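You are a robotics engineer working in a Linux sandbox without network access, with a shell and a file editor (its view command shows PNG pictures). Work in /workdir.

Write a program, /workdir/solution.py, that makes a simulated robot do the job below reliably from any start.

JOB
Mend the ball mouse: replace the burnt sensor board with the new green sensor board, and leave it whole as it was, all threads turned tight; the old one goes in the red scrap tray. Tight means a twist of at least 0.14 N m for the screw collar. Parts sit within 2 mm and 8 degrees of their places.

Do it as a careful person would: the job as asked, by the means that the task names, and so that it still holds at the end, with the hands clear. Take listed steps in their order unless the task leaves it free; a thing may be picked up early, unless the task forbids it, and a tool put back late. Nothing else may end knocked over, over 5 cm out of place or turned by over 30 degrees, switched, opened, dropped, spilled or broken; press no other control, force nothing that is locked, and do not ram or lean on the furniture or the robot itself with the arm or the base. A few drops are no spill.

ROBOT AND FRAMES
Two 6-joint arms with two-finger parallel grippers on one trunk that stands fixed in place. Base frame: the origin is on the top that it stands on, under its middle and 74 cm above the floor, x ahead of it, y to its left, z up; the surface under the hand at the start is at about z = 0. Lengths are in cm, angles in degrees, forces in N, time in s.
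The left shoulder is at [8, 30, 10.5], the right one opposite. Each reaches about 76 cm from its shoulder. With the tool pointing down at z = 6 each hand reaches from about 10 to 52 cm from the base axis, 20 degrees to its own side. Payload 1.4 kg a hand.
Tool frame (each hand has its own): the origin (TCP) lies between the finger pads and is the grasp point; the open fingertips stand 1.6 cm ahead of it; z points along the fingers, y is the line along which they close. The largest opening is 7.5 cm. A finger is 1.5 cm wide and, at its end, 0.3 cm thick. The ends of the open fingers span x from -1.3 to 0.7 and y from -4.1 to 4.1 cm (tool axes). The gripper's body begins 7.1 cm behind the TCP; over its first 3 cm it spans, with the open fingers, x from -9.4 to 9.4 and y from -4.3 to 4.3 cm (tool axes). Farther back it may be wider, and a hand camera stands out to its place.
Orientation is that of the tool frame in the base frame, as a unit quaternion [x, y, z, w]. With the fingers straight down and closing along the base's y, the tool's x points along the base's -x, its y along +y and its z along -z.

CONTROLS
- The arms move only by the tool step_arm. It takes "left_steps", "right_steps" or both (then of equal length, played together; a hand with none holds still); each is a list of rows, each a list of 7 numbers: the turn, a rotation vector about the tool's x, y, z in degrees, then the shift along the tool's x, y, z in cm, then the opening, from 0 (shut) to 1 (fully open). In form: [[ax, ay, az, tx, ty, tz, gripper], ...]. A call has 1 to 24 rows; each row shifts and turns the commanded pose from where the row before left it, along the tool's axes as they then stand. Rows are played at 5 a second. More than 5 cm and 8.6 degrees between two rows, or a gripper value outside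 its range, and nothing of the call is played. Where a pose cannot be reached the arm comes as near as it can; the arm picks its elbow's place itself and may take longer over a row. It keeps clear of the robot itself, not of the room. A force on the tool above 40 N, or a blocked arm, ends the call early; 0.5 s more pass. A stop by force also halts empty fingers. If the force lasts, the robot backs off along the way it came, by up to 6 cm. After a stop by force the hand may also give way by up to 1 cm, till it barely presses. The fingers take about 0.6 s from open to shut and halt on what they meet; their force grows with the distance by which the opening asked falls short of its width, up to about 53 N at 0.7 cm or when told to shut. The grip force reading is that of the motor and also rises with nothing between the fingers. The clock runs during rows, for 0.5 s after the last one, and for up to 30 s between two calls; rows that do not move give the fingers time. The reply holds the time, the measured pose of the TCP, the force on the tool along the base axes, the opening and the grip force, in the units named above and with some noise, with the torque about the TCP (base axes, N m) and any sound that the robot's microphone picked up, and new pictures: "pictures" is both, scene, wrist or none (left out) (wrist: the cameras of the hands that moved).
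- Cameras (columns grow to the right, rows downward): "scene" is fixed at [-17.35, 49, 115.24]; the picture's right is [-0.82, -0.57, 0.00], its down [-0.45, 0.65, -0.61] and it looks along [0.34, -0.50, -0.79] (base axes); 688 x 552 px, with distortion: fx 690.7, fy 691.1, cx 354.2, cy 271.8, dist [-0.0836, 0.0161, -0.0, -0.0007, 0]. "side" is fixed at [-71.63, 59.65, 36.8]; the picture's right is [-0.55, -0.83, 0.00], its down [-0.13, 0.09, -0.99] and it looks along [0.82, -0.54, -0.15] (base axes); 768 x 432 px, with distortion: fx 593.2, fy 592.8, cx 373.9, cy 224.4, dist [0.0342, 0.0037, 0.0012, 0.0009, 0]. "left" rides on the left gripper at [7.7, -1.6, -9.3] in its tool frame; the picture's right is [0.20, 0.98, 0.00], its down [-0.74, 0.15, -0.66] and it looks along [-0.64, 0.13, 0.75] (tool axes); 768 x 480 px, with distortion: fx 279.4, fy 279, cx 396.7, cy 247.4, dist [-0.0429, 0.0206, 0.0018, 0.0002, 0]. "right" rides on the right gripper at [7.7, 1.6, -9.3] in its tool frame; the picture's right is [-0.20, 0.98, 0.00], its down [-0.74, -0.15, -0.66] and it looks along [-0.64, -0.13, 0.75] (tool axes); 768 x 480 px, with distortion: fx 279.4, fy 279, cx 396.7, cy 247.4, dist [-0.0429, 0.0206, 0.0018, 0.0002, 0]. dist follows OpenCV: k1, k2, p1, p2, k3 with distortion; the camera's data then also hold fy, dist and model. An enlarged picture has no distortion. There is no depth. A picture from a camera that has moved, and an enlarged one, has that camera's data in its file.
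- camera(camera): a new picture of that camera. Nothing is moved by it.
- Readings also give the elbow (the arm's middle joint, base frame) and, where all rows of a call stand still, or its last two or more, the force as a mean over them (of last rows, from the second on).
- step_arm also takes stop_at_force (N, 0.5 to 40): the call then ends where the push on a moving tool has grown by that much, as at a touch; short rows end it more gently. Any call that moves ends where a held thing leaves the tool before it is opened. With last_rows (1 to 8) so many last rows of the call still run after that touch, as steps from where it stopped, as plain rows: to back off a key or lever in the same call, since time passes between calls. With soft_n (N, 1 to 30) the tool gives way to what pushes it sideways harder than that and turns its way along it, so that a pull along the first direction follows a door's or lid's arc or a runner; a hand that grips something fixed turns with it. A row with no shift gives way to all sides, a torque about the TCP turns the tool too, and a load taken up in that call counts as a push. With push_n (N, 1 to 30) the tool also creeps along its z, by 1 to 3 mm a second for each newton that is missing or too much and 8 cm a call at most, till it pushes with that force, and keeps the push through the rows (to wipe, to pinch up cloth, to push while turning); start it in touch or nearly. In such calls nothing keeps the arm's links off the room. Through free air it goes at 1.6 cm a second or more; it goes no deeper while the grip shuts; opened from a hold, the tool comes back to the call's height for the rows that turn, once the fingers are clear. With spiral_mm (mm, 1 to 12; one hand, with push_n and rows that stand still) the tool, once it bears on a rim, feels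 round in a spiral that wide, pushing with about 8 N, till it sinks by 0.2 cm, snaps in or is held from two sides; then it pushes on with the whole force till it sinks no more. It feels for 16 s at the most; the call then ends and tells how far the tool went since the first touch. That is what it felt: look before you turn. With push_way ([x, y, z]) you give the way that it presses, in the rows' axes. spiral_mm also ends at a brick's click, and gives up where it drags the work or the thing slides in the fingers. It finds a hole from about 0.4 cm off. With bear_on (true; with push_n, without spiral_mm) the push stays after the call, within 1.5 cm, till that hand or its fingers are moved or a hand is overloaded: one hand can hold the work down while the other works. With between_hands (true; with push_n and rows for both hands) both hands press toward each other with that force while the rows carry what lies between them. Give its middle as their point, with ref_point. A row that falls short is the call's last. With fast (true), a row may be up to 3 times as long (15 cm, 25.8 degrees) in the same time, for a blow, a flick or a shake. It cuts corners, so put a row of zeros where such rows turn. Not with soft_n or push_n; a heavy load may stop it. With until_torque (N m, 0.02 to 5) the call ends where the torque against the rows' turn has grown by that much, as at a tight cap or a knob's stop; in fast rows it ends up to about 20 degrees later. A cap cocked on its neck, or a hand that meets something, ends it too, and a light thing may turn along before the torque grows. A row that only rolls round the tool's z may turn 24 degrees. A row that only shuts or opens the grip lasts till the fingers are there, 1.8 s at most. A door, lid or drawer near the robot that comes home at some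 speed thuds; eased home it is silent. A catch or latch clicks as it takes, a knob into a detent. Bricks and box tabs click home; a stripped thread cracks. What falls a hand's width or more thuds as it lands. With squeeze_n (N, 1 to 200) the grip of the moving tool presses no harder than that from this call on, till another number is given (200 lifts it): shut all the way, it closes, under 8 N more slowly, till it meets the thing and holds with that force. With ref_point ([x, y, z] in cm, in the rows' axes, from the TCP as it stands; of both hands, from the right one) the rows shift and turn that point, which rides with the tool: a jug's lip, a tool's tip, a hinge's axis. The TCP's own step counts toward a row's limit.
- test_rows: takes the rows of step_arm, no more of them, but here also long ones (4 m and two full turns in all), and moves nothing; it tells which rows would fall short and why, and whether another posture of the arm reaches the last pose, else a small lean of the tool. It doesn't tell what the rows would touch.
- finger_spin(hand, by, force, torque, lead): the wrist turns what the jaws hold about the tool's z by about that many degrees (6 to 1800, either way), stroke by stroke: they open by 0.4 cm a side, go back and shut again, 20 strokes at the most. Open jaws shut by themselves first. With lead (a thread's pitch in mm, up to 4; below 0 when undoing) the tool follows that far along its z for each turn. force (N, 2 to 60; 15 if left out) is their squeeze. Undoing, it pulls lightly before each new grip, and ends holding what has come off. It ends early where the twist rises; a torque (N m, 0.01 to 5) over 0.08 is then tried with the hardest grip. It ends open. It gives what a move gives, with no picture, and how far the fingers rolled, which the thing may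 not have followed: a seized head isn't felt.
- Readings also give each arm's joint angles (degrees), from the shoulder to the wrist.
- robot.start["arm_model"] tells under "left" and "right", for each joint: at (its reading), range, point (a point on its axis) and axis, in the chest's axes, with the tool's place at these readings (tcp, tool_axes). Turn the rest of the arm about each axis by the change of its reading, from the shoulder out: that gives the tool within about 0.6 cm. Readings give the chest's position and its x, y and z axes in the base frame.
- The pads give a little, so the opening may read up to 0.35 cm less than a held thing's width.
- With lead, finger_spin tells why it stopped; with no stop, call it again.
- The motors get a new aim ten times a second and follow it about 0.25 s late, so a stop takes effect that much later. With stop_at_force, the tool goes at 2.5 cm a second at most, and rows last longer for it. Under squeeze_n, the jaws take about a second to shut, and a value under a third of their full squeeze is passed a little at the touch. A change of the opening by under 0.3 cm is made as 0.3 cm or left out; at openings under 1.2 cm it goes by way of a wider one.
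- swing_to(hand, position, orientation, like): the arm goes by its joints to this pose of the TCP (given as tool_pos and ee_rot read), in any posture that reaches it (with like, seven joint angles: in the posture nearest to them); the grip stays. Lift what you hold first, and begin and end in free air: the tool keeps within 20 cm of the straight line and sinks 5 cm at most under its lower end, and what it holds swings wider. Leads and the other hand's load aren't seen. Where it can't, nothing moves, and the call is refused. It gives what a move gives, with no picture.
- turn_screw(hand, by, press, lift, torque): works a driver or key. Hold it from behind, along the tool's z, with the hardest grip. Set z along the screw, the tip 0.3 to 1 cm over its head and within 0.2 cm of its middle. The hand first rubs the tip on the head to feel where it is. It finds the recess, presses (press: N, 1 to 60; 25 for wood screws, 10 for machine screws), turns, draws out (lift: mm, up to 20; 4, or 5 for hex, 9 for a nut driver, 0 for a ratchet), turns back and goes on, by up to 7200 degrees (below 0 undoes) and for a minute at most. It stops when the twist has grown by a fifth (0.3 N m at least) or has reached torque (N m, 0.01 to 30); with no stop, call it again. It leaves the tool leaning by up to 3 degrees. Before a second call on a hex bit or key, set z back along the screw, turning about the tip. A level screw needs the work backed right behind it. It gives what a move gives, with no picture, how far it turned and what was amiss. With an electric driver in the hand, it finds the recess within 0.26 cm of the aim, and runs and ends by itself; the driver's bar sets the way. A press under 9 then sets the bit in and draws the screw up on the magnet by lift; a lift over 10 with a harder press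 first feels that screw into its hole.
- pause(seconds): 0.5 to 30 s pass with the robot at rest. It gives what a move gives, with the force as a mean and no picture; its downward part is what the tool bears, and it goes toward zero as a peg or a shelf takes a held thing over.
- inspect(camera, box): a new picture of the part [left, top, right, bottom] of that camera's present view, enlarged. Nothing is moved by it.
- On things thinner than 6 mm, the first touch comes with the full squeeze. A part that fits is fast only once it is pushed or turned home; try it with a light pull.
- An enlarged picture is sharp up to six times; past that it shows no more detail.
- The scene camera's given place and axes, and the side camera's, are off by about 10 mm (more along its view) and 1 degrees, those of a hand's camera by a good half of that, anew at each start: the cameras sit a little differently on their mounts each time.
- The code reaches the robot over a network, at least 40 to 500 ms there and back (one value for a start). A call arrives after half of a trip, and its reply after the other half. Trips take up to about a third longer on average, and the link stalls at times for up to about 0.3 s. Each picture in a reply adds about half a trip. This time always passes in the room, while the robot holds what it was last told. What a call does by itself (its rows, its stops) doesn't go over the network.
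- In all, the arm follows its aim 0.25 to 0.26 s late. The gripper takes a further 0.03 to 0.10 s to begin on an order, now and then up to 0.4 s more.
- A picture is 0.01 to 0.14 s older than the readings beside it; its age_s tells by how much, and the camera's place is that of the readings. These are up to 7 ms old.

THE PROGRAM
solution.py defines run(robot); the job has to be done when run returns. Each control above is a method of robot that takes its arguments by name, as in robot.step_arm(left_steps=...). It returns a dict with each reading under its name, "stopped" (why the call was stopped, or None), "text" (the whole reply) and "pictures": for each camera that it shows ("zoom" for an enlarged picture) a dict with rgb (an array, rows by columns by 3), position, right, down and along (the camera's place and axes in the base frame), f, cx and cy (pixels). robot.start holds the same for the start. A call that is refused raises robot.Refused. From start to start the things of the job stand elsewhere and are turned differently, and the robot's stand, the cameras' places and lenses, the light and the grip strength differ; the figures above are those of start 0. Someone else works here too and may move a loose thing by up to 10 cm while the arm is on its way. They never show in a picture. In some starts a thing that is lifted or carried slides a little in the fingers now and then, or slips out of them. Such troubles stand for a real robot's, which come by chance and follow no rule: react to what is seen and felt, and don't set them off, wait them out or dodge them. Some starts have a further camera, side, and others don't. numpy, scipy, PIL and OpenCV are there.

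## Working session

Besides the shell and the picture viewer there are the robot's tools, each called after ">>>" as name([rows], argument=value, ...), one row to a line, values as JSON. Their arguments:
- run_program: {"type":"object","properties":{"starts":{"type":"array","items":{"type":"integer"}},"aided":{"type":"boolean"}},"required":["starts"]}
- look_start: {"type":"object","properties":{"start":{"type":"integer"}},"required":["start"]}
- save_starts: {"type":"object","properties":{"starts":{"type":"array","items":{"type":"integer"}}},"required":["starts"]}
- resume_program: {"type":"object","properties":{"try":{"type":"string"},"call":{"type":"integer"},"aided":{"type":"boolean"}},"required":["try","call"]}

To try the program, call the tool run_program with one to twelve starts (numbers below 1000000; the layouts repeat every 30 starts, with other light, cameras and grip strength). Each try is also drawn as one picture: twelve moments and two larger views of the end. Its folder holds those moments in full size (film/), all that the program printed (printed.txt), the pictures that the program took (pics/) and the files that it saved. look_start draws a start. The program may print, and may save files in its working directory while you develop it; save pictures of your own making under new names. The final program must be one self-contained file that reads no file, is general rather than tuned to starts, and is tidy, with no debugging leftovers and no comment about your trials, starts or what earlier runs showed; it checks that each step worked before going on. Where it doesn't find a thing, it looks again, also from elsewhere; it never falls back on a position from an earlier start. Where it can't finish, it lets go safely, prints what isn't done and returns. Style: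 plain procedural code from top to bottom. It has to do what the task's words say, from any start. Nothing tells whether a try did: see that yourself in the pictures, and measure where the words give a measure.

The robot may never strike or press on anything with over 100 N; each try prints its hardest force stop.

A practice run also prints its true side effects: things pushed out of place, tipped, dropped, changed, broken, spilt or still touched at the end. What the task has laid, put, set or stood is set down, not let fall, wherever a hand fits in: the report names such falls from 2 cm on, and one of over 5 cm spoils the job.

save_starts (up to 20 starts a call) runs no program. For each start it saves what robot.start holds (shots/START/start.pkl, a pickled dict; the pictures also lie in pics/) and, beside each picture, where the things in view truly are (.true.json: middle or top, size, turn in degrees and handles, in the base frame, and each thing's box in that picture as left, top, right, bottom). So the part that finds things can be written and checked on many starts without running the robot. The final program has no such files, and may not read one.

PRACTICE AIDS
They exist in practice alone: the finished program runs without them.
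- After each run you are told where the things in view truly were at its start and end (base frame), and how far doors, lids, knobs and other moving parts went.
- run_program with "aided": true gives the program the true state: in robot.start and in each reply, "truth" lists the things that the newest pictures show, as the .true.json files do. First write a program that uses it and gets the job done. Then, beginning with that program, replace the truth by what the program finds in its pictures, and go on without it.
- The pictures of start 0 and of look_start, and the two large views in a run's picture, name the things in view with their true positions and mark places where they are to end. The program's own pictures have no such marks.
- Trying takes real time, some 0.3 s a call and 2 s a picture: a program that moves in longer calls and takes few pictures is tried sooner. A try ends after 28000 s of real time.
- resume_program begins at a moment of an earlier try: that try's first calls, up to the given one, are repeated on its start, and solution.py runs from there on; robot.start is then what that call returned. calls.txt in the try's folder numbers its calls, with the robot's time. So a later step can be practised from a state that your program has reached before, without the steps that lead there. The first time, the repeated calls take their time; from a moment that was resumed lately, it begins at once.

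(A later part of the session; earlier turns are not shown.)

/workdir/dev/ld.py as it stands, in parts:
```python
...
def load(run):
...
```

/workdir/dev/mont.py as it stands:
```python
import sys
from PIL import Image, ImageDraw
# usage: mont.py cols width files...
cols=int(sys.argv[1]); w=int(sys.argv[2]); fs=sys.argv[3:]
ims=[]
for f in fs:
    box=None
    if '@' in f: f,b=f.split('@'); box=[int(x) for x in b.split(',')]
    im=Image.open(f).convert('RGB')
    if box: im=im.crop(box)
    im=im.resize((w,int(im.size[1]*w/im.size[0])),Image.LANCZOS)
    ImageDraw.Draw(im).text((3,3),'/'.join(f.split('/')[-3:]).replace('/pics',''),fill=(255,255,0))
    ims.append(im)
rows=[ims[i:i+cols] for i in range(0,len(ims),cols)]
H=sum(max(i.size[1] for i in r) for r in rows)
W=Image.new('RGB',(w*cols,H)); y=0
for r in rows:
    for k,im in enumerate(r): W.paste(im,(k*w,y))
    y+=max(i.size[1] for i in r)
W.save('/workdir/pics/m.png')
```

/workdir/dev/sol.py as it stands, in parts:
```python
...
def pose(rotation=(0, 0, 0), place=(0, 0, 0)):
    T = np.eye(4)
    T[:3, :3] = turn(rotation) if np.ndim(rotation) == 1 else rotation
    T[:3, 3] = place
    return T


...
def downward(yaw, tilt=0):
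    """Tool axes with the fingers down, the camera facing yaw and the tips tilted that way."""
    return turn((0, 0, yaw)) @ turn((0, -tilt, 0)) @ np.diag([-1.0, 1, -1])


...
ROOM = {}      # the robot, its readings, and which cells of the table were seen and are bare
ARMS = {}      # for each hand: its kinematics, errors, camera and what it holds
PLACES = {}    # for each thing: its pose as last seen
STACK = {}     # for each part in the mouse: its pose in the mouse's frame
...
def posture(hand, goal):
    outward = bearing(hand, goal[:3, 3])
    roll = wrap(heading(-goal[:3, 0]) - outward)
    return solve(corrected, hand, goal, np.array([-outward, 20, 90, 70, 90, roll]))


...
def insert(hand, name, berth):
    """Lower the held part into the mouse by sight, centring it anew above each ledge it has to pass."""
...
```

```bash
cd /workdir; R=runs/014_start23; python dev/mont.py 3 640 $R/f0252_lens* $R/f0267_lens* $R/f0326_lens* $R/f0332_lens* $R/f0162_ball* $R/f0012_tray* $R/f0027_mouse*_60* $R/f0351_burnt* $R/map0027.png; ls $R/f002[237]*; tail -1 $R/dbg.txt
python - <<'EOF'
import sys,pickle; sys.path.insert(0,'dev')
import sol; from sol import *
np.set_printoptions(precision=2,suppress=True,linewidth=200)
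a,p,s,r=pickle.load(open('runs/014_start23/state0345_lens_table.pkl','rb')); ARMS.update(a); PLACES.update(p); STACK.update(s); ROOM.update(r)
for z in (5,7,9):
    for t in (0,10,20): print(z,t,posture('right',pose(downward(94,t),(26.2,1.85,z))))
print(ARMS['right']['limits'],ARMS['right']['axes'])
EOF
```

```text
runs/014_start23/f0022_mouse_44.jpg
runs/014_start23/f0023_mouse_42.jpg
runs/014_start23/f0023_mouse_51.jpg
runs/014_start23/f0027_mouse_60.jpg
[607 541s] errors [-0.31  0.27  0.45  2.82 -0.09  0.55  0.19 -0.14  0.13  0.17 -0.09 -0.09 -0.01  0.   24.44  0.83 88.61] [  1.27   0.39  -1.2   -0.9   -0.78  -2.37   0.56  -0.29  -0.18  -0.79  -0.29   0.03  -0.    -0.06  26.16   1.85 -85.4 ]
5 0 (array([ 60.07,  32.14,  80.97,  69.59,  90.16, 329.2 ]), np.float64(-211.20489083671714))
5 10 (array([ 57.72,  24.13,  92.21,  58.23,  84.42, 327.27]), np.float64(-209.26761063302393))
5 20 (array([ 55.01,  17.06, 102.64,  47.1 ,  78.03, 325.87]), np.float64(-207.86680704196402))
7 0 (array([ 60.07,  31.63,  77.23,  73.86,  90.16, 329.2 ]), np.float64(-211.20489082874343))
7 10 (array([ 57.72,  23.4 ,  88.67,  62.51,  84.42, 327.27]), np.float64(-209.26761064013021))
7 20 (array([ 55.01,  16.12,  99.25,  51.46,  78.03, 325.87]), np.float64(-207.86680707289872))
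9 0 (array([ 60.07,  31.47,  72.94,  78.31,  90.16, 329.2 ]), np.float64(-211.20489081534822))
9 10 (array([ 57.72,  23.01,  84.69,  66.9 ,  84.42, 327.27]), np.float64(-209.2676066182314))
9 20 (array([ 55.01,  15.5 ,  95.49,  55.86,  78.03, 325.87]), np.float64(-207.86680711425151))
[[-148.  -88.    2.  -88.    2. -118.]
 [ 173.  118.  175.   88.  178.  118.]] [[ 0.    0.    1.  ]
 [-0.01  1.    0.  ]
 [-0.01  1.    0.  ]
 [-0.01  1.    0.  ]
 [-1.   -0.01  0.04]
 [-0.04  0.   -1.  ]]
```

View /workdir/pics/m.png

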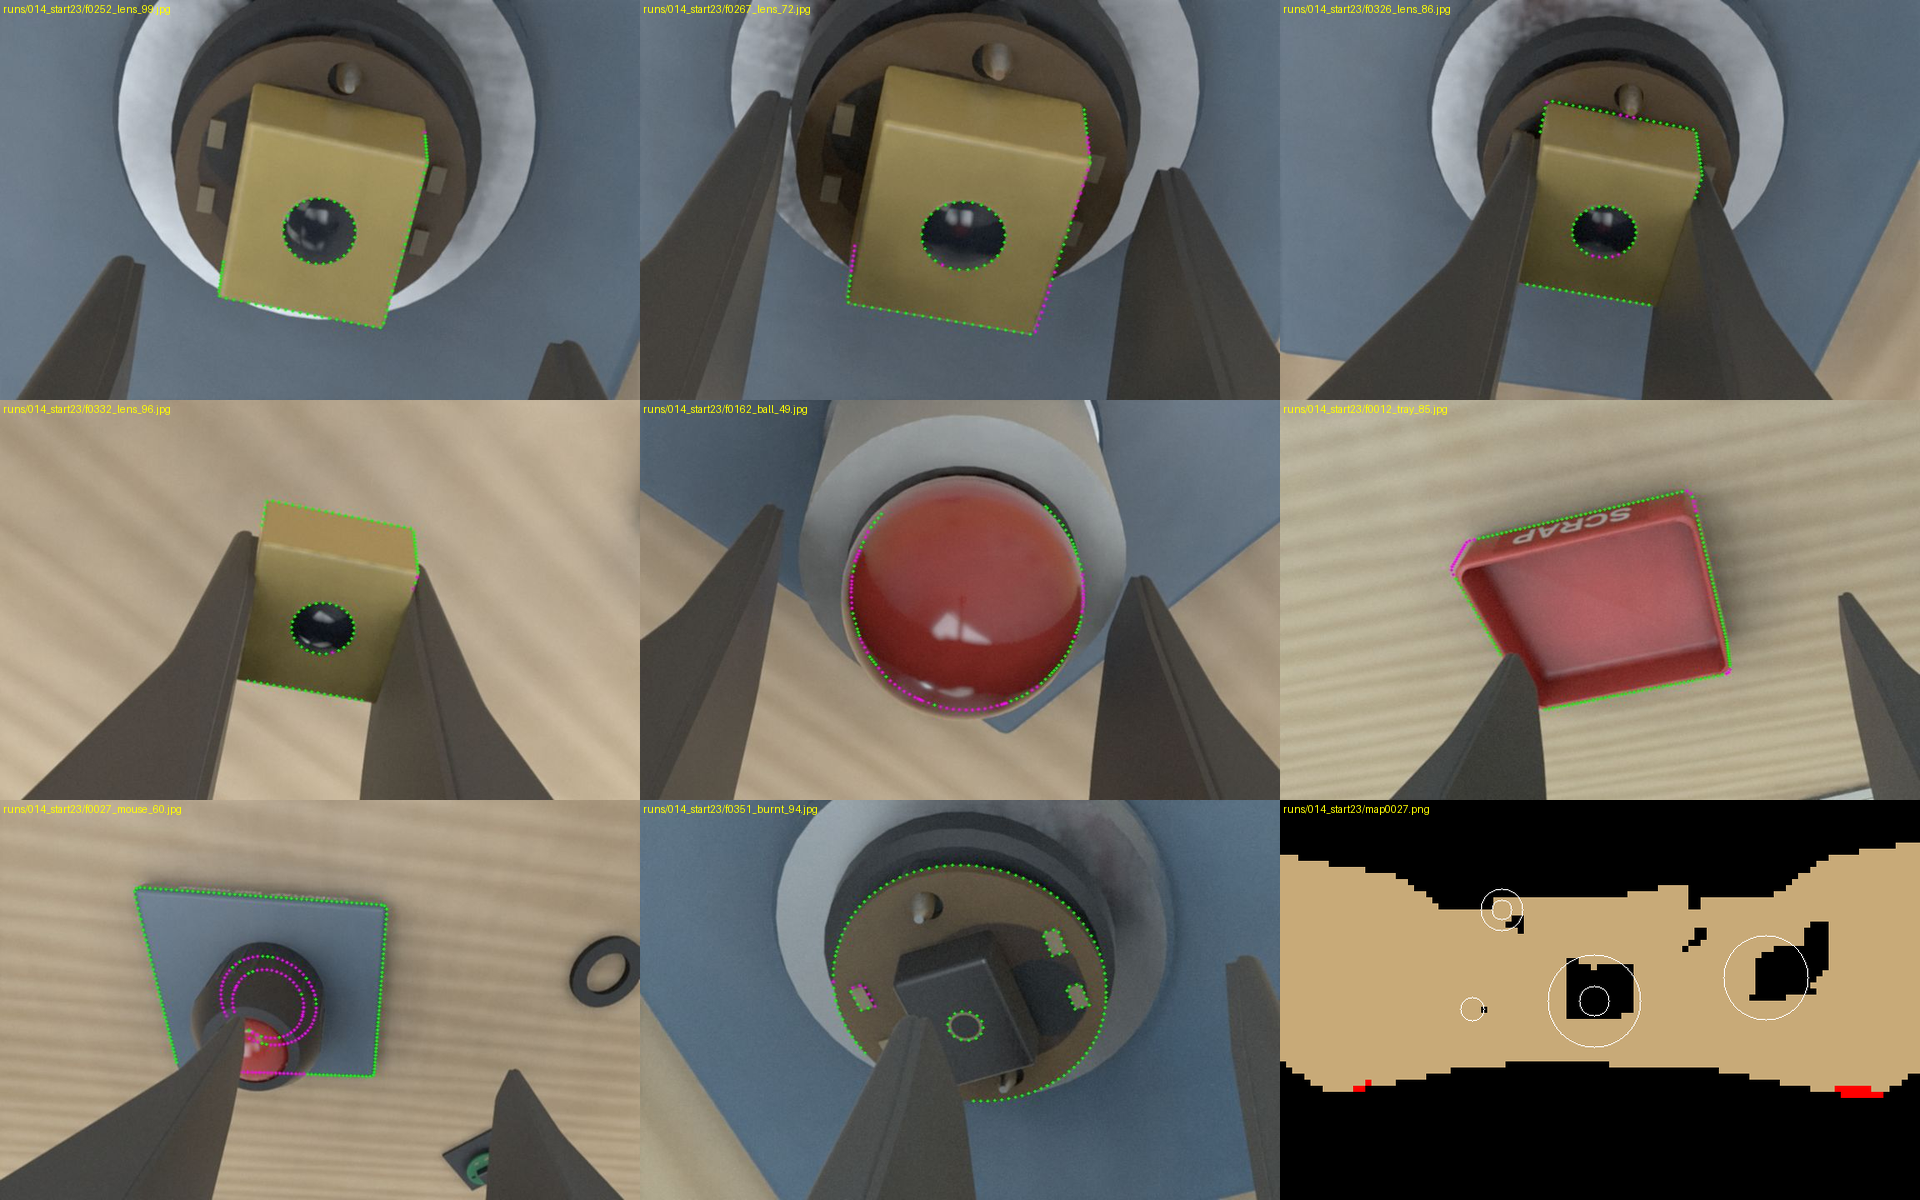

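```bash
cd /workdir && cat dev/mk.sh && cat dev/p1.py
```

```text
#!/bin/bash
cd /workdir; if [ "$1" = final ]; then cat dev/p1.py dev/p2.py dev/p3.py > solution.py; else cat dev/p1.py dev/p2.py dev/p3.py dev/debug.py $1 > solution.py; fi; cat dev/p1.py dev/p2.py dev/p3.py > dev/sol.py; python -c "
import sys,time; sys.path.insert(0,'dev'); t=time.time(); import sol; print('ok',round(time.time()-t,2))"; wc -l dev/sol.py
"""Mend the ball mouse: swap its burnt sensor board for the green one.

The mouse is a stack on a threaded boss: board, lens, bearing cup, ball, screw collar.
Things are found with the hand cameras, by colour first and then by fitting their outlines.
Poses are 4 x 4 matrices in the base frame; lengths are in cm and angles in degrees.
"""
import cv2
import numpy as np
from scipy.spatial import ConvexHull


class Retry(Exception):
    """A part slipped, was missed or did not go in; the step can be begun again."""


class Stuck(Exception):
    """The job cannot be finished."""


# ---------------------------------------------------------------- geometry

def turn(vector):
    return cv2.Rodrigues(np.radians(np.asarray(vector, float)))[0]


def angles(rotation):
    return np.degrees(cv2.Rodrigues(np.ascontiguousarray(rotation))[0].ravel())


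def pose(rotation=(0, 0, 0), place=(0, 0, 0)):
    T = np.eye(4)
    T[:3, :3] = turn(rotation) if np.ndim(rotation) == 1 else rotation
    T[:3, 3] = place
    return T


def inverse(T):
    return pose(T[:3, :3].T, -T[:3, :3].T @ T[:3, 3])


def apply(T, points):
    return np.asarray(points, float) @ T[:3, :3].T + T[:3, 3]


def raised(T, height):
    return pose(place=(0, 0, height)) @ T


def spun(T, angle):
    return T @ pose((0, 0, angle))


def heading(vector):
    return np.degrees(np.arctan2(vector[1], vector[0]))


def wrap(angle, period=360):
    return (angle + period / 2) % period - period / 2


def lean(T):
    return np.degrees(np.arccos(np.clip(T[2, 2], -1, 1)))


def difference(goal, T):
    return np.r_[angles(goal[:3, :3] @ T[:3, :3].T), goal[:3, 3] - T[:3, 3]]


def downward(yaw, tilt=0):
    """Tool axes with the fingers down, the camera facing yaw and the tips tilted that way."""
    return turn((0, 0, yaw)) @ turn((0, -tilt, 0)) @ np.diag([-1.0, 1, -1])


def circle(radius, z, x=0, count=48):
    a = np.arange(count) * 2 * np.pi / count
    return np.c_[x + radius * np.cos(a), radius * np.sin(a), np.full(count, z)]


def lathe(*profile, count=48):
    return np.vstack([circle(radius, z, count=count) for radius, z in profile])


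def sphere(radius, z, count):
    steps = np.linspace(0, np.pi, count + 1)
    return lathe(*zip(radius * np.sin(steps), z + radius * np.cos(steps)), count=2 * count)


def oblong(length, width, z, x=0, y=0):
    return np.array([[x + a * length / 2, y + b * width / 2, z]
                     for a, b in ((1, 1), (-1, 1), (-1, -1), (1, -1))])


def block(length, width, foot, top, rounding):
    r = rounding
    corners = np.vstack([oblong(length - 2 * r, width - 2 * r, z) for z in (foot + r, top - r)])
    return (corners[:, None] + sphere(r, 0, 8)).reshape(-1, 3)


def faces(points):
    return np.unique(ConvexHull(points).equations.round(4), axis=0)


# ---------------------------------------------------------------- the things

# An edge is (points, colour weights): the weighted colour rises across it, going outward.
# Points that lie in one plane are a line on the thing; others stand for their silhouette.
DARK, LIGHT, ANY = (.33, .33, .33), (-.33, -.33, -.33), (0, 0, 0)
BLUE, RED, YELLOW = (.5, 0, -.5), (-.6, .3, .3), (-.3, -.3, .6)
GREEN, NOT_GREEN, GOLD = (.4, -.7, .3), (-.4, .7, -.3), (-.8, .4, 0)

PLATE = block(12.02, 10, .97, 1.57, .25)
BOSS = lathe((1.83, 2.31), (1.83, 2.75))
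DISC = lathe((1.665, 0), (1.665, .155))
CHIP = block(1.59, 1.19, .155, .855, .04)
PADS = [oblong(.33, .19, .228, x, y) for x in (-.4, .4) for y in (-1.253, 1.253)]
LENS = block(2.146, 1.944, 0, 1.08, .04)
CUP = lathe((2.438, 0), (2.438, 3.7))
BALL = sphere(1.69, 1.7, 16)
COLLAR = lathe((2.97, 0), (2.97, 4.25), (2.11, 5.78))
TRAY = block(11, 9, 0, 2.8, .3)

# radius, height: bulk.  colour, area: its patch in a picture (cm2).  keyed: its yaw matters.
# seat: height of its foot in the mouse.  entry: how far above that it begins to engage.
# width, tip, squeeze: the grip's width, height of the fingertips over its foot, and force.
BOARD = dict(solids=[DISC, CHIP], radius=1.7, height=.86, keyed=True,
             seat=3.29, ledges=[.55], home=.15, width=1.19, tip=.38, squeeze=20)
THINGS = {
    'mouse': dict(edges=[(PLATE, BLUE), (circle(2.505, 2.31), ANY), (BOSS, DARK)], solids=[BOSS],
                  radius=7.8, height=1.6, keyed=True, colour='blue', area=(30, 220)),
    'tray': dict(edges=[(TRAY, RED)], solids=[],
                 radius=7.1, height=2.8, keyed=True, colour='red', area=(40, 220)),
    'ring': dict(edges=[(lathe((2, 0), (2, .58)), DARK), (circle(1.2, .58), ANY)], solids=[],
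                 radius=2, height=.6, keyed=False, colour='dark', area=(4, 22)),
    'burnt board': dict(BOARD, edges=[(DISC, ANY), (circle(.21, .855), LIGHT)]
                        + [(pad, LIGHT) for pad in PADS], colour='dark', area=(1.5, 16)),
    'green board': dict(BOARD, edges=[(DISC, GREEN), (CHIP, NOT_GREEN), (circle(.21, .855), LIGHT)]
                        + [(pad, GOLD) for pad in PADS], colour='green', area=(1.5, 14)),
    'lens': dict(edges=[(LENS, YELLOW), (circle(.4, 1.08), DARK)], solids=[LENS],
                 radius=1.45, height=1.08, keyed=True, colour='yellow', area=(1.5, 12),
                 seat=3.45, ledges=[.7], home=.15, width=1.94, tip=.3, squeeze=20),
    'cup': dict(edges=[(CUP, ANY), (circle(2.438, 3.7), (0, 0, -1)), (circle(1.721, 3.7), ANY),
                       (circle(.797, 2.785), ANY)], solids=[],
                radius=2.44, height=3.7, keyed=False, colour='white', area=(6, 60),
                seat=2.3, ledges=[1.15, .45], home=.2, width=4.87, tip=1.6, squeeze=20),
    'ball': dict(edges=[(BALL, RED)], solids=[],
                 radius=1.7, height=3.4, keyed=False, colour='red', area=(4, 22),
                 seat=5.05, ledges=[], home=.3, width=3.4, tip=1.15, squeeze=25),
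    'collar': dict(edges=[(COLLAR, DARK), (circle(2.11, 5.78), ANY), (circle(1.615, 5.78), ANY)],
                   solids=[], radius=2.97, height=5.78, keyed=False, colour='dark', area=(18, 110),
                   seat=1.65, ledges=[4.35, .66], home=.55, width=5.94, tip=1.35, squeeze=30),
}
BODIES = {'burnt board': [DISC, CHIP], 'green board': [DISC, CHIP], 'lens': [LENS],
          'cup': [CUP], 'ball': [sphere(1.7, 1.7, 6)], 'collar': [COLLAR]}
BODIES = {name: [faces(piece) for piece in pieces] for name, pieces in BODIES.items()}
for thing in THINGS.values():
    thing['solids'] = [faces(piece) for piece in thing['solids']]

LANDMARKS = ('mouse', 'tray', 'ring')
PIN_TOP = 3.85
FULL_GAP = 7.5
FINGERTIP = np.array([.1, 0, 1.6])
JOINTS = (0, 1, 3, 4, 5, 6)
SIDE = {'left': 1, 'right': -1}
ROBOT_COLUMNS = [(0, 0, 6, 99), (6, 30, 6, 99), (6, -30, 6, 99)]
CELLS = np.mgrid[8:58, -52:53, 0:1].reshape(3, -1).T.astype(float)
LOOKOUTS = ((21, 22, 0), (22, 5, -10), (28, 18, -60), (27, 34, 10), (20, 12, 50))

ROOM = {}      # the robot, its readings, and which cells of the table were seen and are bare
ARMS = {}      # for each hand: its kinematics, errors, camera and what it holds
PLACES = {}    # for each thing: its pose as last seen
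STACK = {}     # for each part in the mouse: its pose in the mouse's frame


def finger(gap, side):
    """The blade of one finger, in the tool frame."""
    tip = [[x, y, 1.6] for x in (.7, -.42) for y in (0, .28)]
    root = [[x, y, -1.2] for x in (.7, -2.9) for y in (.05, .82)]
    return (np.array(tip + root) + [0, gap / 2, 0]) * [1, side, 1]


def finger_root(gap, side):
    low = [[x, y, -1.2] for x in (.7, -4.5) for y in (.05, .82)]
    high = [[x, y, -5] for x in (.7, -9.4) for y in (.3, 3)]
    return (np.array(low + high) + [0, gap / 2, 0]) * [1, side, 1]


# ---------------------------------------------------------------- outlines in pictures

def project(picture, points):
    x, y = points[..., 0] / points[..., 2], points[..., 1] / points[..., 2]
    k1, k2, p1, p2, k3 = picture.get('dist', np.zeros(5))
    r = x * x + y * y
    s = 1 + r * (k1 + r * (k2 + r * k3))
    u = x * s + 2 * p1 * x * y + p2 * (r + 2 * x * x)
    v = y * s + 2 * p2 * x * y + p1 * (r + 2 * y * y)
    return np.stack([u * picture['f'] + picture['cx'],
                     v * picture.get('fy', picture['f']) + picture['cy']], -1)


def ray(picture, pixel):
    lens = np.array([[picture['f'], 0, picture['cx']],
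                     [0, picture.get('fy', picture['f']), picture['cy']], [0, 0, 1.0]])
    flat = cv2.undistortPoints(np.array([[pixel]], float), lens,
                               np.array(picture.get('dist', np.zeros(5)), float))
    direction = np.r_[flat.ravel(), 1]
    return direction / np.linalg.norm(direction)


def hidden(solid, eye, points, margin):
    """Whether the lines of sight from the eye to the points pass through a convex solid."""
    start = solid[:, :3] @ eye + solid[:, 3] - margin
    slope = (points - eye) @ solid[:, :3].T
    crossing = -start / np.where(slope == 0, 1e-12, slope)
    return np.where(slope < 0, crossing, 0).max(1) < np.where(slope >= 0, crossing, 1).min(1).clip(max=1)


def visible(picture, T, points, screens):
    """Which points of a thing at T (camera frame) show; screens are (solid, pose, margin)."""
    seen = apply(T, points)
    ahead = seen[:, 2] > .4 * np.linalg.norm(seen, axis=1)
    pixels = project(picture, np.where(ahead[:, None], seen, [0, 0, 1]))
    shown = ahead & (pixels > 3).all(1) & (pixels < np.array(picture['rgb'].shape[1::-1]) - 4).all(1)
    for solid, at, margin in screens:
        back = inverse(at)
        shown &= ~hidden(solid, back[:3, 3], apply(back, seen), margin)
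    return shown


def edge_points(picture, thing, T, screens):
    """Visible points on a thing's edges, their outward normals in the picture and their weights."""
    points, normals, weights = [], [], []
    for shape, weight in thing['edges']:
        flat = project(picture, apply(T, shape))
        loop = shape[ConvexHull(flat).vertices]
        sides = np.roll(loop, -1, 0) - loop
        lengths = np.linalg.norm(sides, axis=1)
        ends = np.r_[0, np.cumsum(lengths)]
        count = int(max(10, ends[-1] / (.05 + .025 * thing['radius'])))
        steps = (np.arange(count) + .5) * ends[-1] / count
        i = np.searchsorted(ends, steps) - 1
        way = sides[i] / lengths[i, None]
        on = loop[i] + way * (steps - ends[i])[:, None]
        along = project(picture, apply(T, on + way * 1e-3)) - project(picture, apply(T, on))
        along /= np.linalg.norm(along, axis=1)[:, None] + 1e-12
        points.append(on)
        normals.append(np.c_[along[:, 1], -along[:, 0]])
        weights.append(np.tile(weight, (count, 1)))
    points, normals, weights = map(np.concatenate, (points, normals, weights))
    own = [(solid, T, -.02) for solid in thing['solids']]
    shown = visible(picture, T, points, own + screens) & (points[:, 2] > thing.get('above', -99))
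    return points[shown], normals[shown], weights[shown]


def nearest_edges(picture, pixels, normals, weights, reach):
    """For each pixel: how far along its normal the best edge lies, and that edge's contrast."""
    if 'soft' not in picture:
        picture['soft'] = cv2.GaussianBlur(picture['rgb'].astype(np.float32), (0, 0), .8)
    steps = np.arange(-reach - 2, reach + 3)
    profile = 0
    for aside in (-2, 0, 2):
        at = pixels[:, None] + normals[:, None] * steps[:, None] + aside * normals[:, None, ::-1] * [-1, 1]
        profile = profile + cv2.remap(picture['soft'], at.astype(np.float32), None,
                                      cv2.INTER_LINEAR, borderMode=cv2.BORDER_REPLICATE) / 3
    rise = (profile[:, 2:] - profile[:, :-2]) / ((profile[:, 2:] + profile[:, :-2]) / 2 + 25)
    contrast = np.where(weights.any(1)[:, None], np.einsum('nsc,nc->ns', rise, weights),
                        np.linalg.norm(rise, axis=2) / 1.7)
    before, here, after = contrast[:, :-2], contrast[:, 1:-1], contrast[:, 2:]
    score = np.where((here >= before) & (here >= after), here, 0) * np.exp(-.5 * (steps[2:-2] / reach) ** 2)
    best = np.arange(len(pixels)), score.argmax(1)
    a, b, c = before[best], here[best], after[best]
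    offset = best[1] - reach + np.clip((a - c) / (2 * (a - 2 * b + c) - 1e-9), -1, 1)
    return offset, np.where(score[best] > 0, b, 0)


def nudged(T, change, pivot):
    rotation = turn(change[:3])
    return T @ pose(rotation, pivot - rotation @ pivot + change[3:])


def fit(picture, thing, T, screens, spread):
    """Refine a thing's pose in the camera frame; also give the share of its edges that were found."""
    pivot = np.array([0, 0, thing['height'] / 2])
    stiffness = np.asarray(spread, float) ** -2
    change = np.zeros(6)
    for reach in (16, 8, 4, 3):
        points, normals, weights = edge_points(picture, thing, nudged(T, change, pivot), screens)
        if len(points) < 25:
            return T, 0

        def pixels(trial):
            return project(picture, apply(nudged(T, trial, pivot), points))

        start = pixels(change)
        offset, contrast = nearest_edges(picture, start, normals, weights, reach)
        trust = np.clip(contrast / .02 - 1, 0, 1)
        slopes = np.stack([((pixels(change + e * 1e-4) - start) * normals).sum(1) / 1e-4
                           for e in np.eye(6)], 1)
        for cutoff in np.geomspace(reach * 1.5, max(1.5, reach / 4), 6):
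            miss = ((pixels(change) - start) * normals).sum(1) - offset
            weight = trust * np.clip(1 - (miss / cutoff) ** 2, 0, 1) ** 2 / max(1, reach / 4) ** 2
            change = change - np.linalg.solve(slopes.T @ (slopes * weight[:, None]) + np.diag(stiffness),
                                              slopes.T @ (weight * miss) + stiffness * change)
    return nudged(T, change, pivot), np.mean((np.abs(miss) < 1.5) & (trust > .3))


def hunt(picture, thing, T, screens, span, yaws):
    """Slide, scale and turn a thing's outline over the picture to where it matches best."""
    pivot = np.array([0, 0, thing['height'] / 2])
    middle = apply(T, pivot)
    distance = np.linalg.norm(middle)
    scale = picture['f'] / middle[2]
    shrink = max(1, thing['radius'] * scale / 32)
    n = int(span * scale / shrink) + 1
    small = cv2.resize(picture['rgb'], None, fx=1 / shrink, fy=1 / shrink, interpolation=cv2.INTER_AREA)
    small = cv2.GaussianBlur(small.astype(np.float32), (0, 0), 1)
    slopes = [np.pad(g / (small + 25), ((n + 2, n + 2), (n + 2, n + 2), (0, 0)))
              for g in np.gradient(small, axis=(1, 0))]
    tinted = {weight: [g @ np.float32(weight if any(weight) else DARK) for g in slopes]
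              for _, weight in thing['edges']}
    depths = int(span / distance / .035)
    best, found = -1, T
    for yaw in yaws:
        for depth in 1 + .035 * np.arange(-depths, depths + 1):
            trial = pose(place=middle * (depth - 1)) @ spun(T, yaw)
            points, normals, weights = edge_points(picture, thing, trial, screens)
            corners = ((project(picture, apply(trial, points)) + .5) / shrink + 1.5).round().astype(int)
            match = np.zeros((2 * n + 1, 2 * n + 1), np.float32)
            for (u, v), normal, weight in zip(corners, normals.astype(np.float32), weights):
                window = np.s_[v:v + 2 * n + 1, u:u + 2 * n + 1]
                across, down = tinted[tuple(weight)]
                rise = np.tanh((across[window] * normal[0] + down[window] * normal[1]) / .05)
                match += rise if weight.any() else np.abs(rise) / 2
            match /= len(points) + 10
            if match.max() > best:
                v, u = np.unravel_index(match.argmax(), match.shape)
                way = ray(picture, project(picture, middle) + shrink * np.array([u - n, v - n]))
                best, found = match.max(), pose(place=(way * distance - middle) * depth) @ trial
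    return found


def colours(picture, gain):
    """Masks of the colours in a picture; the gain makes the table's wood read (1.5, 1.25, 0.9)."""
    r, g, b = np.log(cv2.GaussianBlur(picture['rgb'].astype(np.float32), (0, 0), 1) * gain + .05).transpose(2, 0, 1)
    return {'wood': (np.abs(r - g - .18) < .12) & (np.abs(g - b - .33) < .17) & (g > -.65),
            'blue': (b - r > .15) & (g > -.7),
            'green': (g - r > .35) & (g - b > .1),
            'red': r - g > .6,
            'yellow': (g - b > .65) & (r - g < .35),
            'white': (np.abs(r - b) < .25) & (g > -.1),
            'dark': (np.maximum(r, g) < -.35) & (g - r < .3)}
```

```bash
cd /workdir && cat dev/p2.py
```

```text
# ---------------------------------------------------------------- the arms

def chain(hand, joints):
    """The tool's pose at these joint angles, and how each joint turns and shifts it."""
    arm = ARMS[hand]
    T, axes, points = arm['chest'], [], []
    for axis, point, angle in zip(arm['axes'], arm['points'], joints - arm['zero']):
        axes.append(T[:3, :3] @ axis)
        points.append(apply(T, point))
        rotation = turn(axis * angle)
        T = T @ pose(rotation, point - rotation @ point)
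    T = T @ arm['tool']
    return T, np.vstack([np.transpose(axes), np.radians(np.cross(axes, T[:3, 3] - points)).T])


def corrected(hand, joints, errors=None):
    """Like chain, for where the tool truly is: with joint offsets, sag and the tool's own offset."""
    errors = ARMS[hand]['errors'] if errors is None else errors
    shoulder, elbow = np.radians([joints[1], joints[1] + joints[2] - 90])
    sag = [0, errors[6] * np.sin(shoulder), errors[7] * np.cos(elbow), 0, 0, 0]
    T, slopes = chain(hand, joints + errors[:6] + sag)
    return T @ pose(errors[8:11], errors[11:14]), slopes


def solve(model, hand, goal, joints):
    """Joint angles that put the tool at the goal, and how far they stay from their limits."""
    for _ in range(15):
        T, slopes = model(hand, joints)
        step = np.linalg.lstsq(slopes, difference(goal, T), rcond=None)[0]
        joints = joints + step / max(1, np.abs(step).max() / 25)
        if np.abs(step).max() < .02:
            low, high = ARMS[hand]['limits']
            return joints, min((joints - low).min(), (high - joints).min())
    return joints, -99


def bearing(hand, place):
    return heading(place[:2] - [6, 30 * SIDE[hand]])


def posture(hand, goal):
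    outward = bearing(hand, goal[:3, 3])
    roll = wrap(heading(-goal[:3, 0]) - outward)
    return solve(corrected, hand, goal, np.array([-outward, 20, 90, 70, 90, roll]))


def leaning_posture(hand, goal):
    """The posture for the goal, with the tool leaning outward as far as the wrist needs."""
    axis = turn((0, 0, bearing(hand, goal[:3, 3]))) @ [0, -1, 0]
    for tilt in range(0, 45, 2):
        joints, slack = posture(hand, pose(turn(axis * tilt) @ goal[:3, :3], goal[:3, 3]))
        if slack > 2:
            return joints
    raise Retry('a place is out of reach')


def tool(hand):
    return corrected(hand, ARMS[hand]['joints'])[0]


def eye(hand):
    return tool(hand) @ ARMS[hand]['mount']


def reading(hand, name):
    return np.array(ROOM['readings'][hand + '_' + name], float)


def read_pose(hand):
    *vector, w = reading(hand, 'ee_rot')
    size = np.linalg.norm(vector)
    return pose(np.array(vector) / size * np.degrees(2 * np.arctan2(size, w)), reading(hand, 'tool_pos'))


def note(reply):
    ROOM['readings'].update(reply)
    for hand, arm in ARMS.items():
        arm['joints'] = solve(chain, hand, read_pose(hand), reading(hand, 'joint angles')[list(JOINTS)])[0]


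def play(hand, rows, **options):
    """Play rows of turn and shift; give the reason if they were stopped."""
    arm = ARMS[hand]
    rows = [[*map(float, row), arm['gap'] / FULL_GAP] for row in rows]
    for first in range(0, len(rows), 24):
        reply = ROOM['robot'].step_arm(**{hand + '_steps': rows[first:first + 24]}, **options)
        note(reply)
        if reply['stopped']:
            break
    if arm['holds'] and reading(hand, 'finger_gap') < THINGS[arm['holds']]['width'] - .6:
        raise Retry('the %s slipped out' % arm['holds'])
    return reply['stopped']


def follow(hand, postures, stride=2.5, **options):
    """Go through the postures, each joint moving evenly between them."""
    rows, joints = [], ARMS[hand]['joints']
    for goal in postures:
        T = chain(hand, joints)[0]
        way = np.linalg.norm(difference(chain(hand, goal)[0], T)[3:])
        change = goal - joints
        swing = np.linalg.norm([abs(change[0]) + abs(change[5]), np.abs(change[1:5]).sum() / 2])
        count = int(max(way / stride, swing / 7.5)) + 1
        for part in np.arange(1, count + 1) / count:
            after = chain(hand, joints + change * part)[0]
            step = inverse(T) @ after
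            rows.append(np.r_[angles(step[:3, :3]), step[:3, 3]])
            T = after
        joints = goal
    return play(hand, rows, **options)


def move(hand, goal, within=None, stride=1.5):
    """Move the tool straight to the goal; with within, correct until it rests that near."""
    for _ in range(6 if within else 1):
        start = tool(hand)
        way = difference(goal, start)
        count = int(np.linalg.norm(way[3:]) / 3) + 1
        stops = [pose(turn(way[:3] * part) @ start[:3, :3], start[:3, 3] + way[3:] * part)
                 for part in np.arange(1, count + 1) / count]
        if follow(hand, [leaning_posture(hand, stop) for stop in stops], stride):
            raise Retry('the %s hand met something' % hand)
        if within and np.linalg.norm(difference(goal, tool(hand))[3:]) < within:
            return


def open_hand(hand, gap):
    ARMS[hand].update(holds=None, gap=float(min(gap, FULL_GAP)))
    play(hand, [np.zeros(6)])


def shut_hand(hand, squeeze):
    ARMS[hand]['gap'] = 0.0
    play(hand, [np.zeros(6)], squeeze_n=squeeze)


def columns(skip=()):
    """The known things as upright cylinders: x, y, radius, top."""
    found = [(*T[:2, 3], THINGS[name]['radius'], max(T[2, 3], 0) + THINGS[name]['height'])
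             for name, T in PLACES.items() if name not in skip]
    if 'mouse' in PLACES and 'mouse' not in skip:
        found.append((*PLACES['mouse'][:2, 3], 2.5, PIN_TOP))
    return np.array(found + ROOM['stands']).reshape(-1, 4)


def obstacles(skip=()):
    """The known things, the robot, and whatever else stands on the table, taken to be tall."""
    strange = CELLS[ROOM['seen'] & ~ROOM['bare'], :2]
    return np.vstack([columns(skip), ROBOT_COLUMNS, np.c_[strange, np.tile([.5, 99], (len(strange), 1))]])


def clearance(points, cylinders):
    """For each point, its distance from the nearest cylinder."""
    apart = np.linalg.norm(points[:, None, :2] - cylinders[:, :2], axis=2) - cylinders[:, 2]
    return np.maximum(apart, points[:, None, 2] - cylinders[:, 3]).min(1, initial=99)


def gripper_points(gap):
    fingers = [part(gap, side) for part in (finger, finger_root) for side in (-1, 1)]
    body = np.mgrid[-9.4:9.4:5j, -4.3:4.3:3j, -7.1:-7.1:1j].reshape(3, -1).T
    return np.vstack(fingers + [body])


def travel(hand, goal):
    """Carry the tool to the goal, no higher than it takes to pass over the things on the way."""
    for other in ARMS:
        if other != hand and not ARMS[other]['away']:
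            withdraw(other)
    arm = ARMS[hand]
    arm['away'] = False
    points = gripper_points(arm['gap'])
    if arm['holds']:
        points = np.vstack([points, apply(arm['grasp'], circle(THINGS[arm['holds']]['radius'], 0, count=8))])
    things = columns([arm['holds']]) + [0, 0, 1.5, 0]
    start = tool(hand)
    for height in np.arange(min(start[2, 3], goal[2, 3]), max(goal[2, 3], 16) + 1):
        ends = [raised(T, max(0, height - T[2, 3])) for T in (start, goal)]
        first, last = (leaning_posture(hand, T) for T in ends)
        swept = [apply(corrected(hand, joints)[0], points) for joints in np.linspace(first, last, 14)]
        if clearance(np.vstack(swept), things).min() > 1.3:
            break
    if ends[0][2, 3] > start[2, 3] + .2:
        move(hand, ends[0])
    if follow(hand, [last]):
        raise Retry('the %s hand met something' % hand)


def withdraw(hand):
    """Take the hand back to its own side, clear of the work."""
    ARMS[hand]['away'] = True
    others = {other: ARMS[other]['away'] for other in ARMS}
    for other in ARMS:
        ARMS[other]['away'] = True
    travel(hand, pose(downward(0), (25, 33 * SIDE[hand], 16)))
    for other in ARMS:
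        ARMS[other]['away'] = others[other]


# ---------------------------------------------------------------- seeing

def camera_pose(picture):
    axes = np.array([picture['right'], picture['down'], picture['along']], float).T
    u, _, v = np.linalg.svd(axes)
    return pose(u @ v, picture['position'])


def photograph(hand, middle=None, radius=None):
    """A picture of the hand's camera: its whole view, or enlarged round a point of the base frame."""
    arm = ARMS[hand]
    if middle is None:
        picture = dict(ROOM['robot'].camera(camera=hand)['pictures'][hand])
    else:
        lens = ROOM['robot'].start['pictures'][hand]
        size = np.array(lens['rgb'].shape[1::-1])
        point = apply(inverse(eye(hand)), middle)
        point[2] = max(point[2], .3 * np.linalg.norm(point))
        half = np.clip(radius * lens['f'] * np.linalg.norm(point) / point[2] ** 2, 40, size[1] / 2)
        centre = np.clip(project(lens, point), half, size - half)
        box = [int(value) for value in (*(centre - half), *(centre + half))]
        picture = dict(ROOM['robot'].inspect(camera=hand, box=box)['pictures']['zoom'])
    arm['joints'] = solve(chain, hand, camera_pose(picture) @ inverse(arm['read mount']), arm['joints'])[0]
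    return picture


def screens_for(hand, name):
    """What may hide the named thing from the hand's camera: the fingers and the other parts."""
    arm = ARMS[hand]
    at_tool, at_base = inverse(arm['mount']), inverse(eye(hand))
    gap = reading(hand, 'finger_gap')
    screens = [(faces(part(gap, side)), at_tool, .06) for part in (finger, finger_root) for side in (-1, 1)]
    for other, pieces in BODIES.items():
        if other == name:
            continue
        if other == arm['holds']:
            screens += [(piece, at_tool @ arm['grasp'], .12) for piece in pieces]
        elif other in PLACES:
            screens += [(piece, at_base @ PLACES[other], -.03) for piece in pieces]
    return screens


def calibrate(hand):
    """Find where the camera sits from the outline of the fingertips; give the fit's quality."""
    arm = ARMS[hand]
    gap = reading(hand, 'finger_gap')
    tips = dict(edges=[(finger(gap, side), DARK) for side in (-1, 1)], solids=[], above=-.7, radius=2.5, height=1)
    picture = photograph(hand, tool(hand)[:3, 3], 6.5)
    rough = hunt(picture, tips, inverse(arm['read mount']), [], 2.2, [0])
    T, quality = fit(picture, tips, rough, [], (.3, .3, .3, 1, 1, 1))
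    if quality > arm['calibrated']:
        arm.update(mount=inverse(T), calibrated=quality)


def learn(hand, name, T):
    """Update the arm's errors (a Kalman filter) from a sighting of a thing that lies on the table."""
    arm = ARMS[hand]
    errors, doubt = arm['errors'], arm['doubt']

    def misfit(trial):
        seen = corrected(hand, arm['joints'], trial)[0] @ arm['mount'] @ T
        return np.r_[np.degrees(seen[:2, 2]), seen[2, 3], seen[:2, 3] - trial[14:16],
                     wrap(heading(seen[:, 0]) - trial[16], 180)]

    travelled = np.abs(arm['joints'] - arm['learnt at'])
    doubt[:6, :6] += np.diag(.006 + .001 * travelled)
    doubt[14:, 14:] += np.diag([.03, .03, .2]) ** 2
    if name != arm['landmark'] or np.abs(misfit(errors)[3:] / [.5, .5, 1.5]).max() > 1:
        errors[14:] += misfit(errors)[3:]
        doubt[14:], doubt[:, 14:] = 0, 0
        doubt[14:, 14:] = 100 * np.eye(3)
    miss = misfit(errors)
    slopes = np.stack([(misfit(errors + e * 1e-3) - miss) / 1e-3 for e in np.eye(17)], 1)
    noise = [.3, .3, .06, .04, .04, .2] if name == 'mouse' else [2, 2, .25, .15, .15, 50]
    expected = slopes @ doubt @ slopes.T + np.diag(noise) ** 2
    expected *= max(1, miss @ np.linalg.solve(expected, miss) / 16)
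    gain = doubt @ slopes.T @ np.linalg.inv(expected)
    errors -= gain @ miss
    doubt -= gain @ slopes @ doubt
    arm.update({'landmark': name, 'learnt at': arm['joints']})


def settle(name, T):
    """Record a thing's pose; the parts in the mouse go along with it."""
    PLACES[name] = T
    if name == 'mouse':
        PLACES.update({part: T @ seat for part, seat in STACK.items()})
    elif name in STACK:
        STACK[name] = inverse(PLACES['mouse']) @ T


def sight(hand, name, span=.4, guess=None):
    """Measure a thing that lies within span of its last place, or of a guess with unknown yaw."""
    thing = THINGS[name]
    expected = PLACES[name] if guess is None else guess
    picture = photograph(hand, apply(expected, [0, 0, thing['height'] / 2]),
                         np.hypot(thing['radius'], thing['height'] / 2) + span)
    T, screens = inverse(eye(hand)) @ expected, screens_for(hand, name)
    if not thing['keyed']:
        yaws = [[0]]
    elif guess is None:
        yaws = [[0] if span < 1 else [-7, 0, 7]]
    else:
        yaws = [range(0, 90, 10), range(90, 180, 10)]
    spread = (3, 3, 6 if thing['keyed'] else .1, 1, 1, 1)
    T, quality = max((fit(picture, thing, hunt(picture, thing, T, screens, span, some), screens, spread)
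                      for some in yaws), key=lambda result: result[1])
    if quality < .55 or lean(eye(hand) @ T) > (10 if name in LANDMARKS else 25):
        return False
    if name in LANDMARKS:
        learn(hand, name, T)
    settle(name, eye(hand) @ T)
    return True


def sight_held(hand):
    """Measure how the part sits in the fingers."""
    arm = ARMS[hand]
    thing = THINGS[arm['holds']]
    picture = photograph(hand, apply(tool(hand) @ arm['grasp'], [0, 0, thing['height'] / 2]),
                         np.hypot(thing['radius'], thing['height'] / 2) + 1)
    screens = screens_for(hand, arm['holds'])
    spread = (3, 3, 3 if thing['keyed'] else .1, .5, .5, .5)
    pivot = apply(arm['grasp'], [0, 0, thing['height'] / 2])
    best, found = 0, None
    for swing in (0, -10, 10, -20, 20):
        guess = nudged(inverse(arm['mount']), np.r_[0, swing, 0, 0, 0, 0], pivot) @ arm['grasp']
        T, quality = fit(picture, thing, hunt(picture, thing, guess, screens, 1, [0]), screens, spread)
        if quality > best:
            best, found = quality, T
        if best > .75:
            break
    if best > .5:
        arm['grasp'] = arm['mount'] @ found
    return best > .5


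def overview(hand):
    """The colours in the camera's whole view, without the gripper."""
    arm = ARMS[hand]
    picture = photograph(hand)
    screens = [(solid, at, .4) for solid, at, margin in screens_for(hand, None) if margin > 0]
    screens.append((faces(block(22, 18, -12, -5, .1) - [8, 0, 0]), inverse(arm['mount']), 0))
    shown = visible(picture, inverse(eye(hand)), CELLS, screens)
    u, v = project(picture, apply(inverse(eye(hand)), CELLS[shown])).round().astype(int).T
    if 'gain' not in arm:
        near = CELLS[shown, 0] < 36
        arm['gain'] = np.float32([1.5, 1.25, .9] / np.median(picture['rgb'][v[near], u[near]], axis=0))
    return dict(picture=picture, masks=colours(picture, arm['gain']), shown=shown, pixels=(v, u), screens=screens)


def chart(hand, view, near=None):
    """Mark the cells of the table that show bare wood; round a place, the new view overrules."""
    shown = view['shown']
    wood = np.zeros(len(CELLS), bool)
    wood[shown] = view['masks']['wood'][view['pixels']]
    for x, y, radius, top in columns([ARMS[hand]['holds']]):
        shown = shown & (np.hypot(*(CELLS[:, :2] - [x, y]).T) > radius + 2)
        bulk = faces(lathe((radius + 1, 0), (radius + 1, top + 1), count=12) + [x, y, 0])
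        shown &= ~hidden(bulk, eye(hand)[:3, 3], CELLS, 0)
    if near is not None:
        shown = shown & (np.hypot(*(CELLS[:, :2] - near).T) < 7)
        ROOM['bare'][shown] = False
    ROOM['seen'] |= shown
    ROOM['bare'] |= wood


def spot(hand, view, name):
    """Look for a thing among the patches of its colour, the likeliest first."""
    thing, picture, camera = THINGS[name], view['picture'], eye(hand)
    mask = cv2.morphologyEx(view['masks'][thing['colour']].astype(np.uint8), cv2.MORPH_OPEN, np.ones((2, 2)))
    mask = cv2.morphologyEx(mask, cv2.MORPH_CLOSE, np.ones((5, 5)))
    guesses = []
    for outline in cv2.findContours(mask, cv2.RETR_EXTERNAL, cv2.CHAIN_APPROX_SIMPLE)[0]:
        patch = cv2.moments(cv2.convexHull(outline))
        if patch['m00'] < 30:
            continue
        way = ray(picture, (patch['m10'] / patch['m00'], patch['m01'] / patch['m00']))
        fall = -(camera[:3, :3] @ way)[2]
        distance = (camera[2, 3] - thing['height'] / 2) / max(fall, .01)
        place = apply(camera, way * distance) * [1, 1, 0]
        area = patch['m00'] * (distance / picture['f']) ** 2 * way[2] ** 3 / max(fall, .01)
        if (thing['area'][0] < area < thing['area'][1] and 4 < place[0] < 58 and abs(place[1]) < 52
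                and visible(picture, inverse(camera), place[None], view['screens'][-1:])[0]):
            guesses.append(place)
    last = PLACES[name][:3, 3] if name in PLACES else camera[:3, 3]
    for place in sorted(guesses, key=lambda place: np.linalg.norm((place - last)[:2]))[:4]:
        if sight(hand, name, 2.5, pose(place=place)):
            return True
    return False


def go_to_lookout(hand, lookout):
    x, y, yaw = lookout
    travel(hand, pose(downward(yaw * SIDE[hand]), (x, y * SIDE[hand], 16)))


def search(hand, name):
    """Find a thing that is not where it was: from here, then from the lookouts."""
    STACK.pop(name, None)
    if spot(hand, overview(hand), name):
        return
    for looker in [hand] + [other for other in ARMS if other != hand and not ARMS[hand]['holds']]:
        for lookout in LOOKOUTS:
            go_to_lookout(looker, lookout)
            if spot(looker, overview(looker), name):
                return
    raise Stuck('the %s is not to be found' % name)


def survey():
    """Set up both hands, find the things of the job and chart the free table."""
    wanted = ('mouse', 'ring', 'green board', 'tray')
    for hand in ARMS:
        calibrate(hand)
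        withdraw(hand)
    views = []
    for hand in ('right', 'left'):
        for lookout in LOOKOUTS[:2]:
            go_to_lookout(hand, lookout)
            calibrate(hand)
            view = overview(hand)
            if 'mouse' not in PLACES or not sight(hand, 'mouse', 3):
                spot(hand, view, 'mouse')
            for name in wanted[1:]:
                if name not in PLACES:
                    spot(hand, view, name)
            views.append((hand, view, ARMS[hand]['joints']))
        if ARMS[hand]['calibrated'] < .5:
            raise Stuck('the %s camera does not show the fingers' % hand)
    for name in wanted:
        if name not in PLACES:
            search('left', name)
    ROOM['stands'].append((*PLACES['green board'][:2, 3], 3.6, 1.2))
    for hand, view, joints in views:
        now, ARMS[hand]['joints'] = ARMS[hand]['joints'], joints
        chart(hand, view)
        ARMS[hand]['joints'] = now
```

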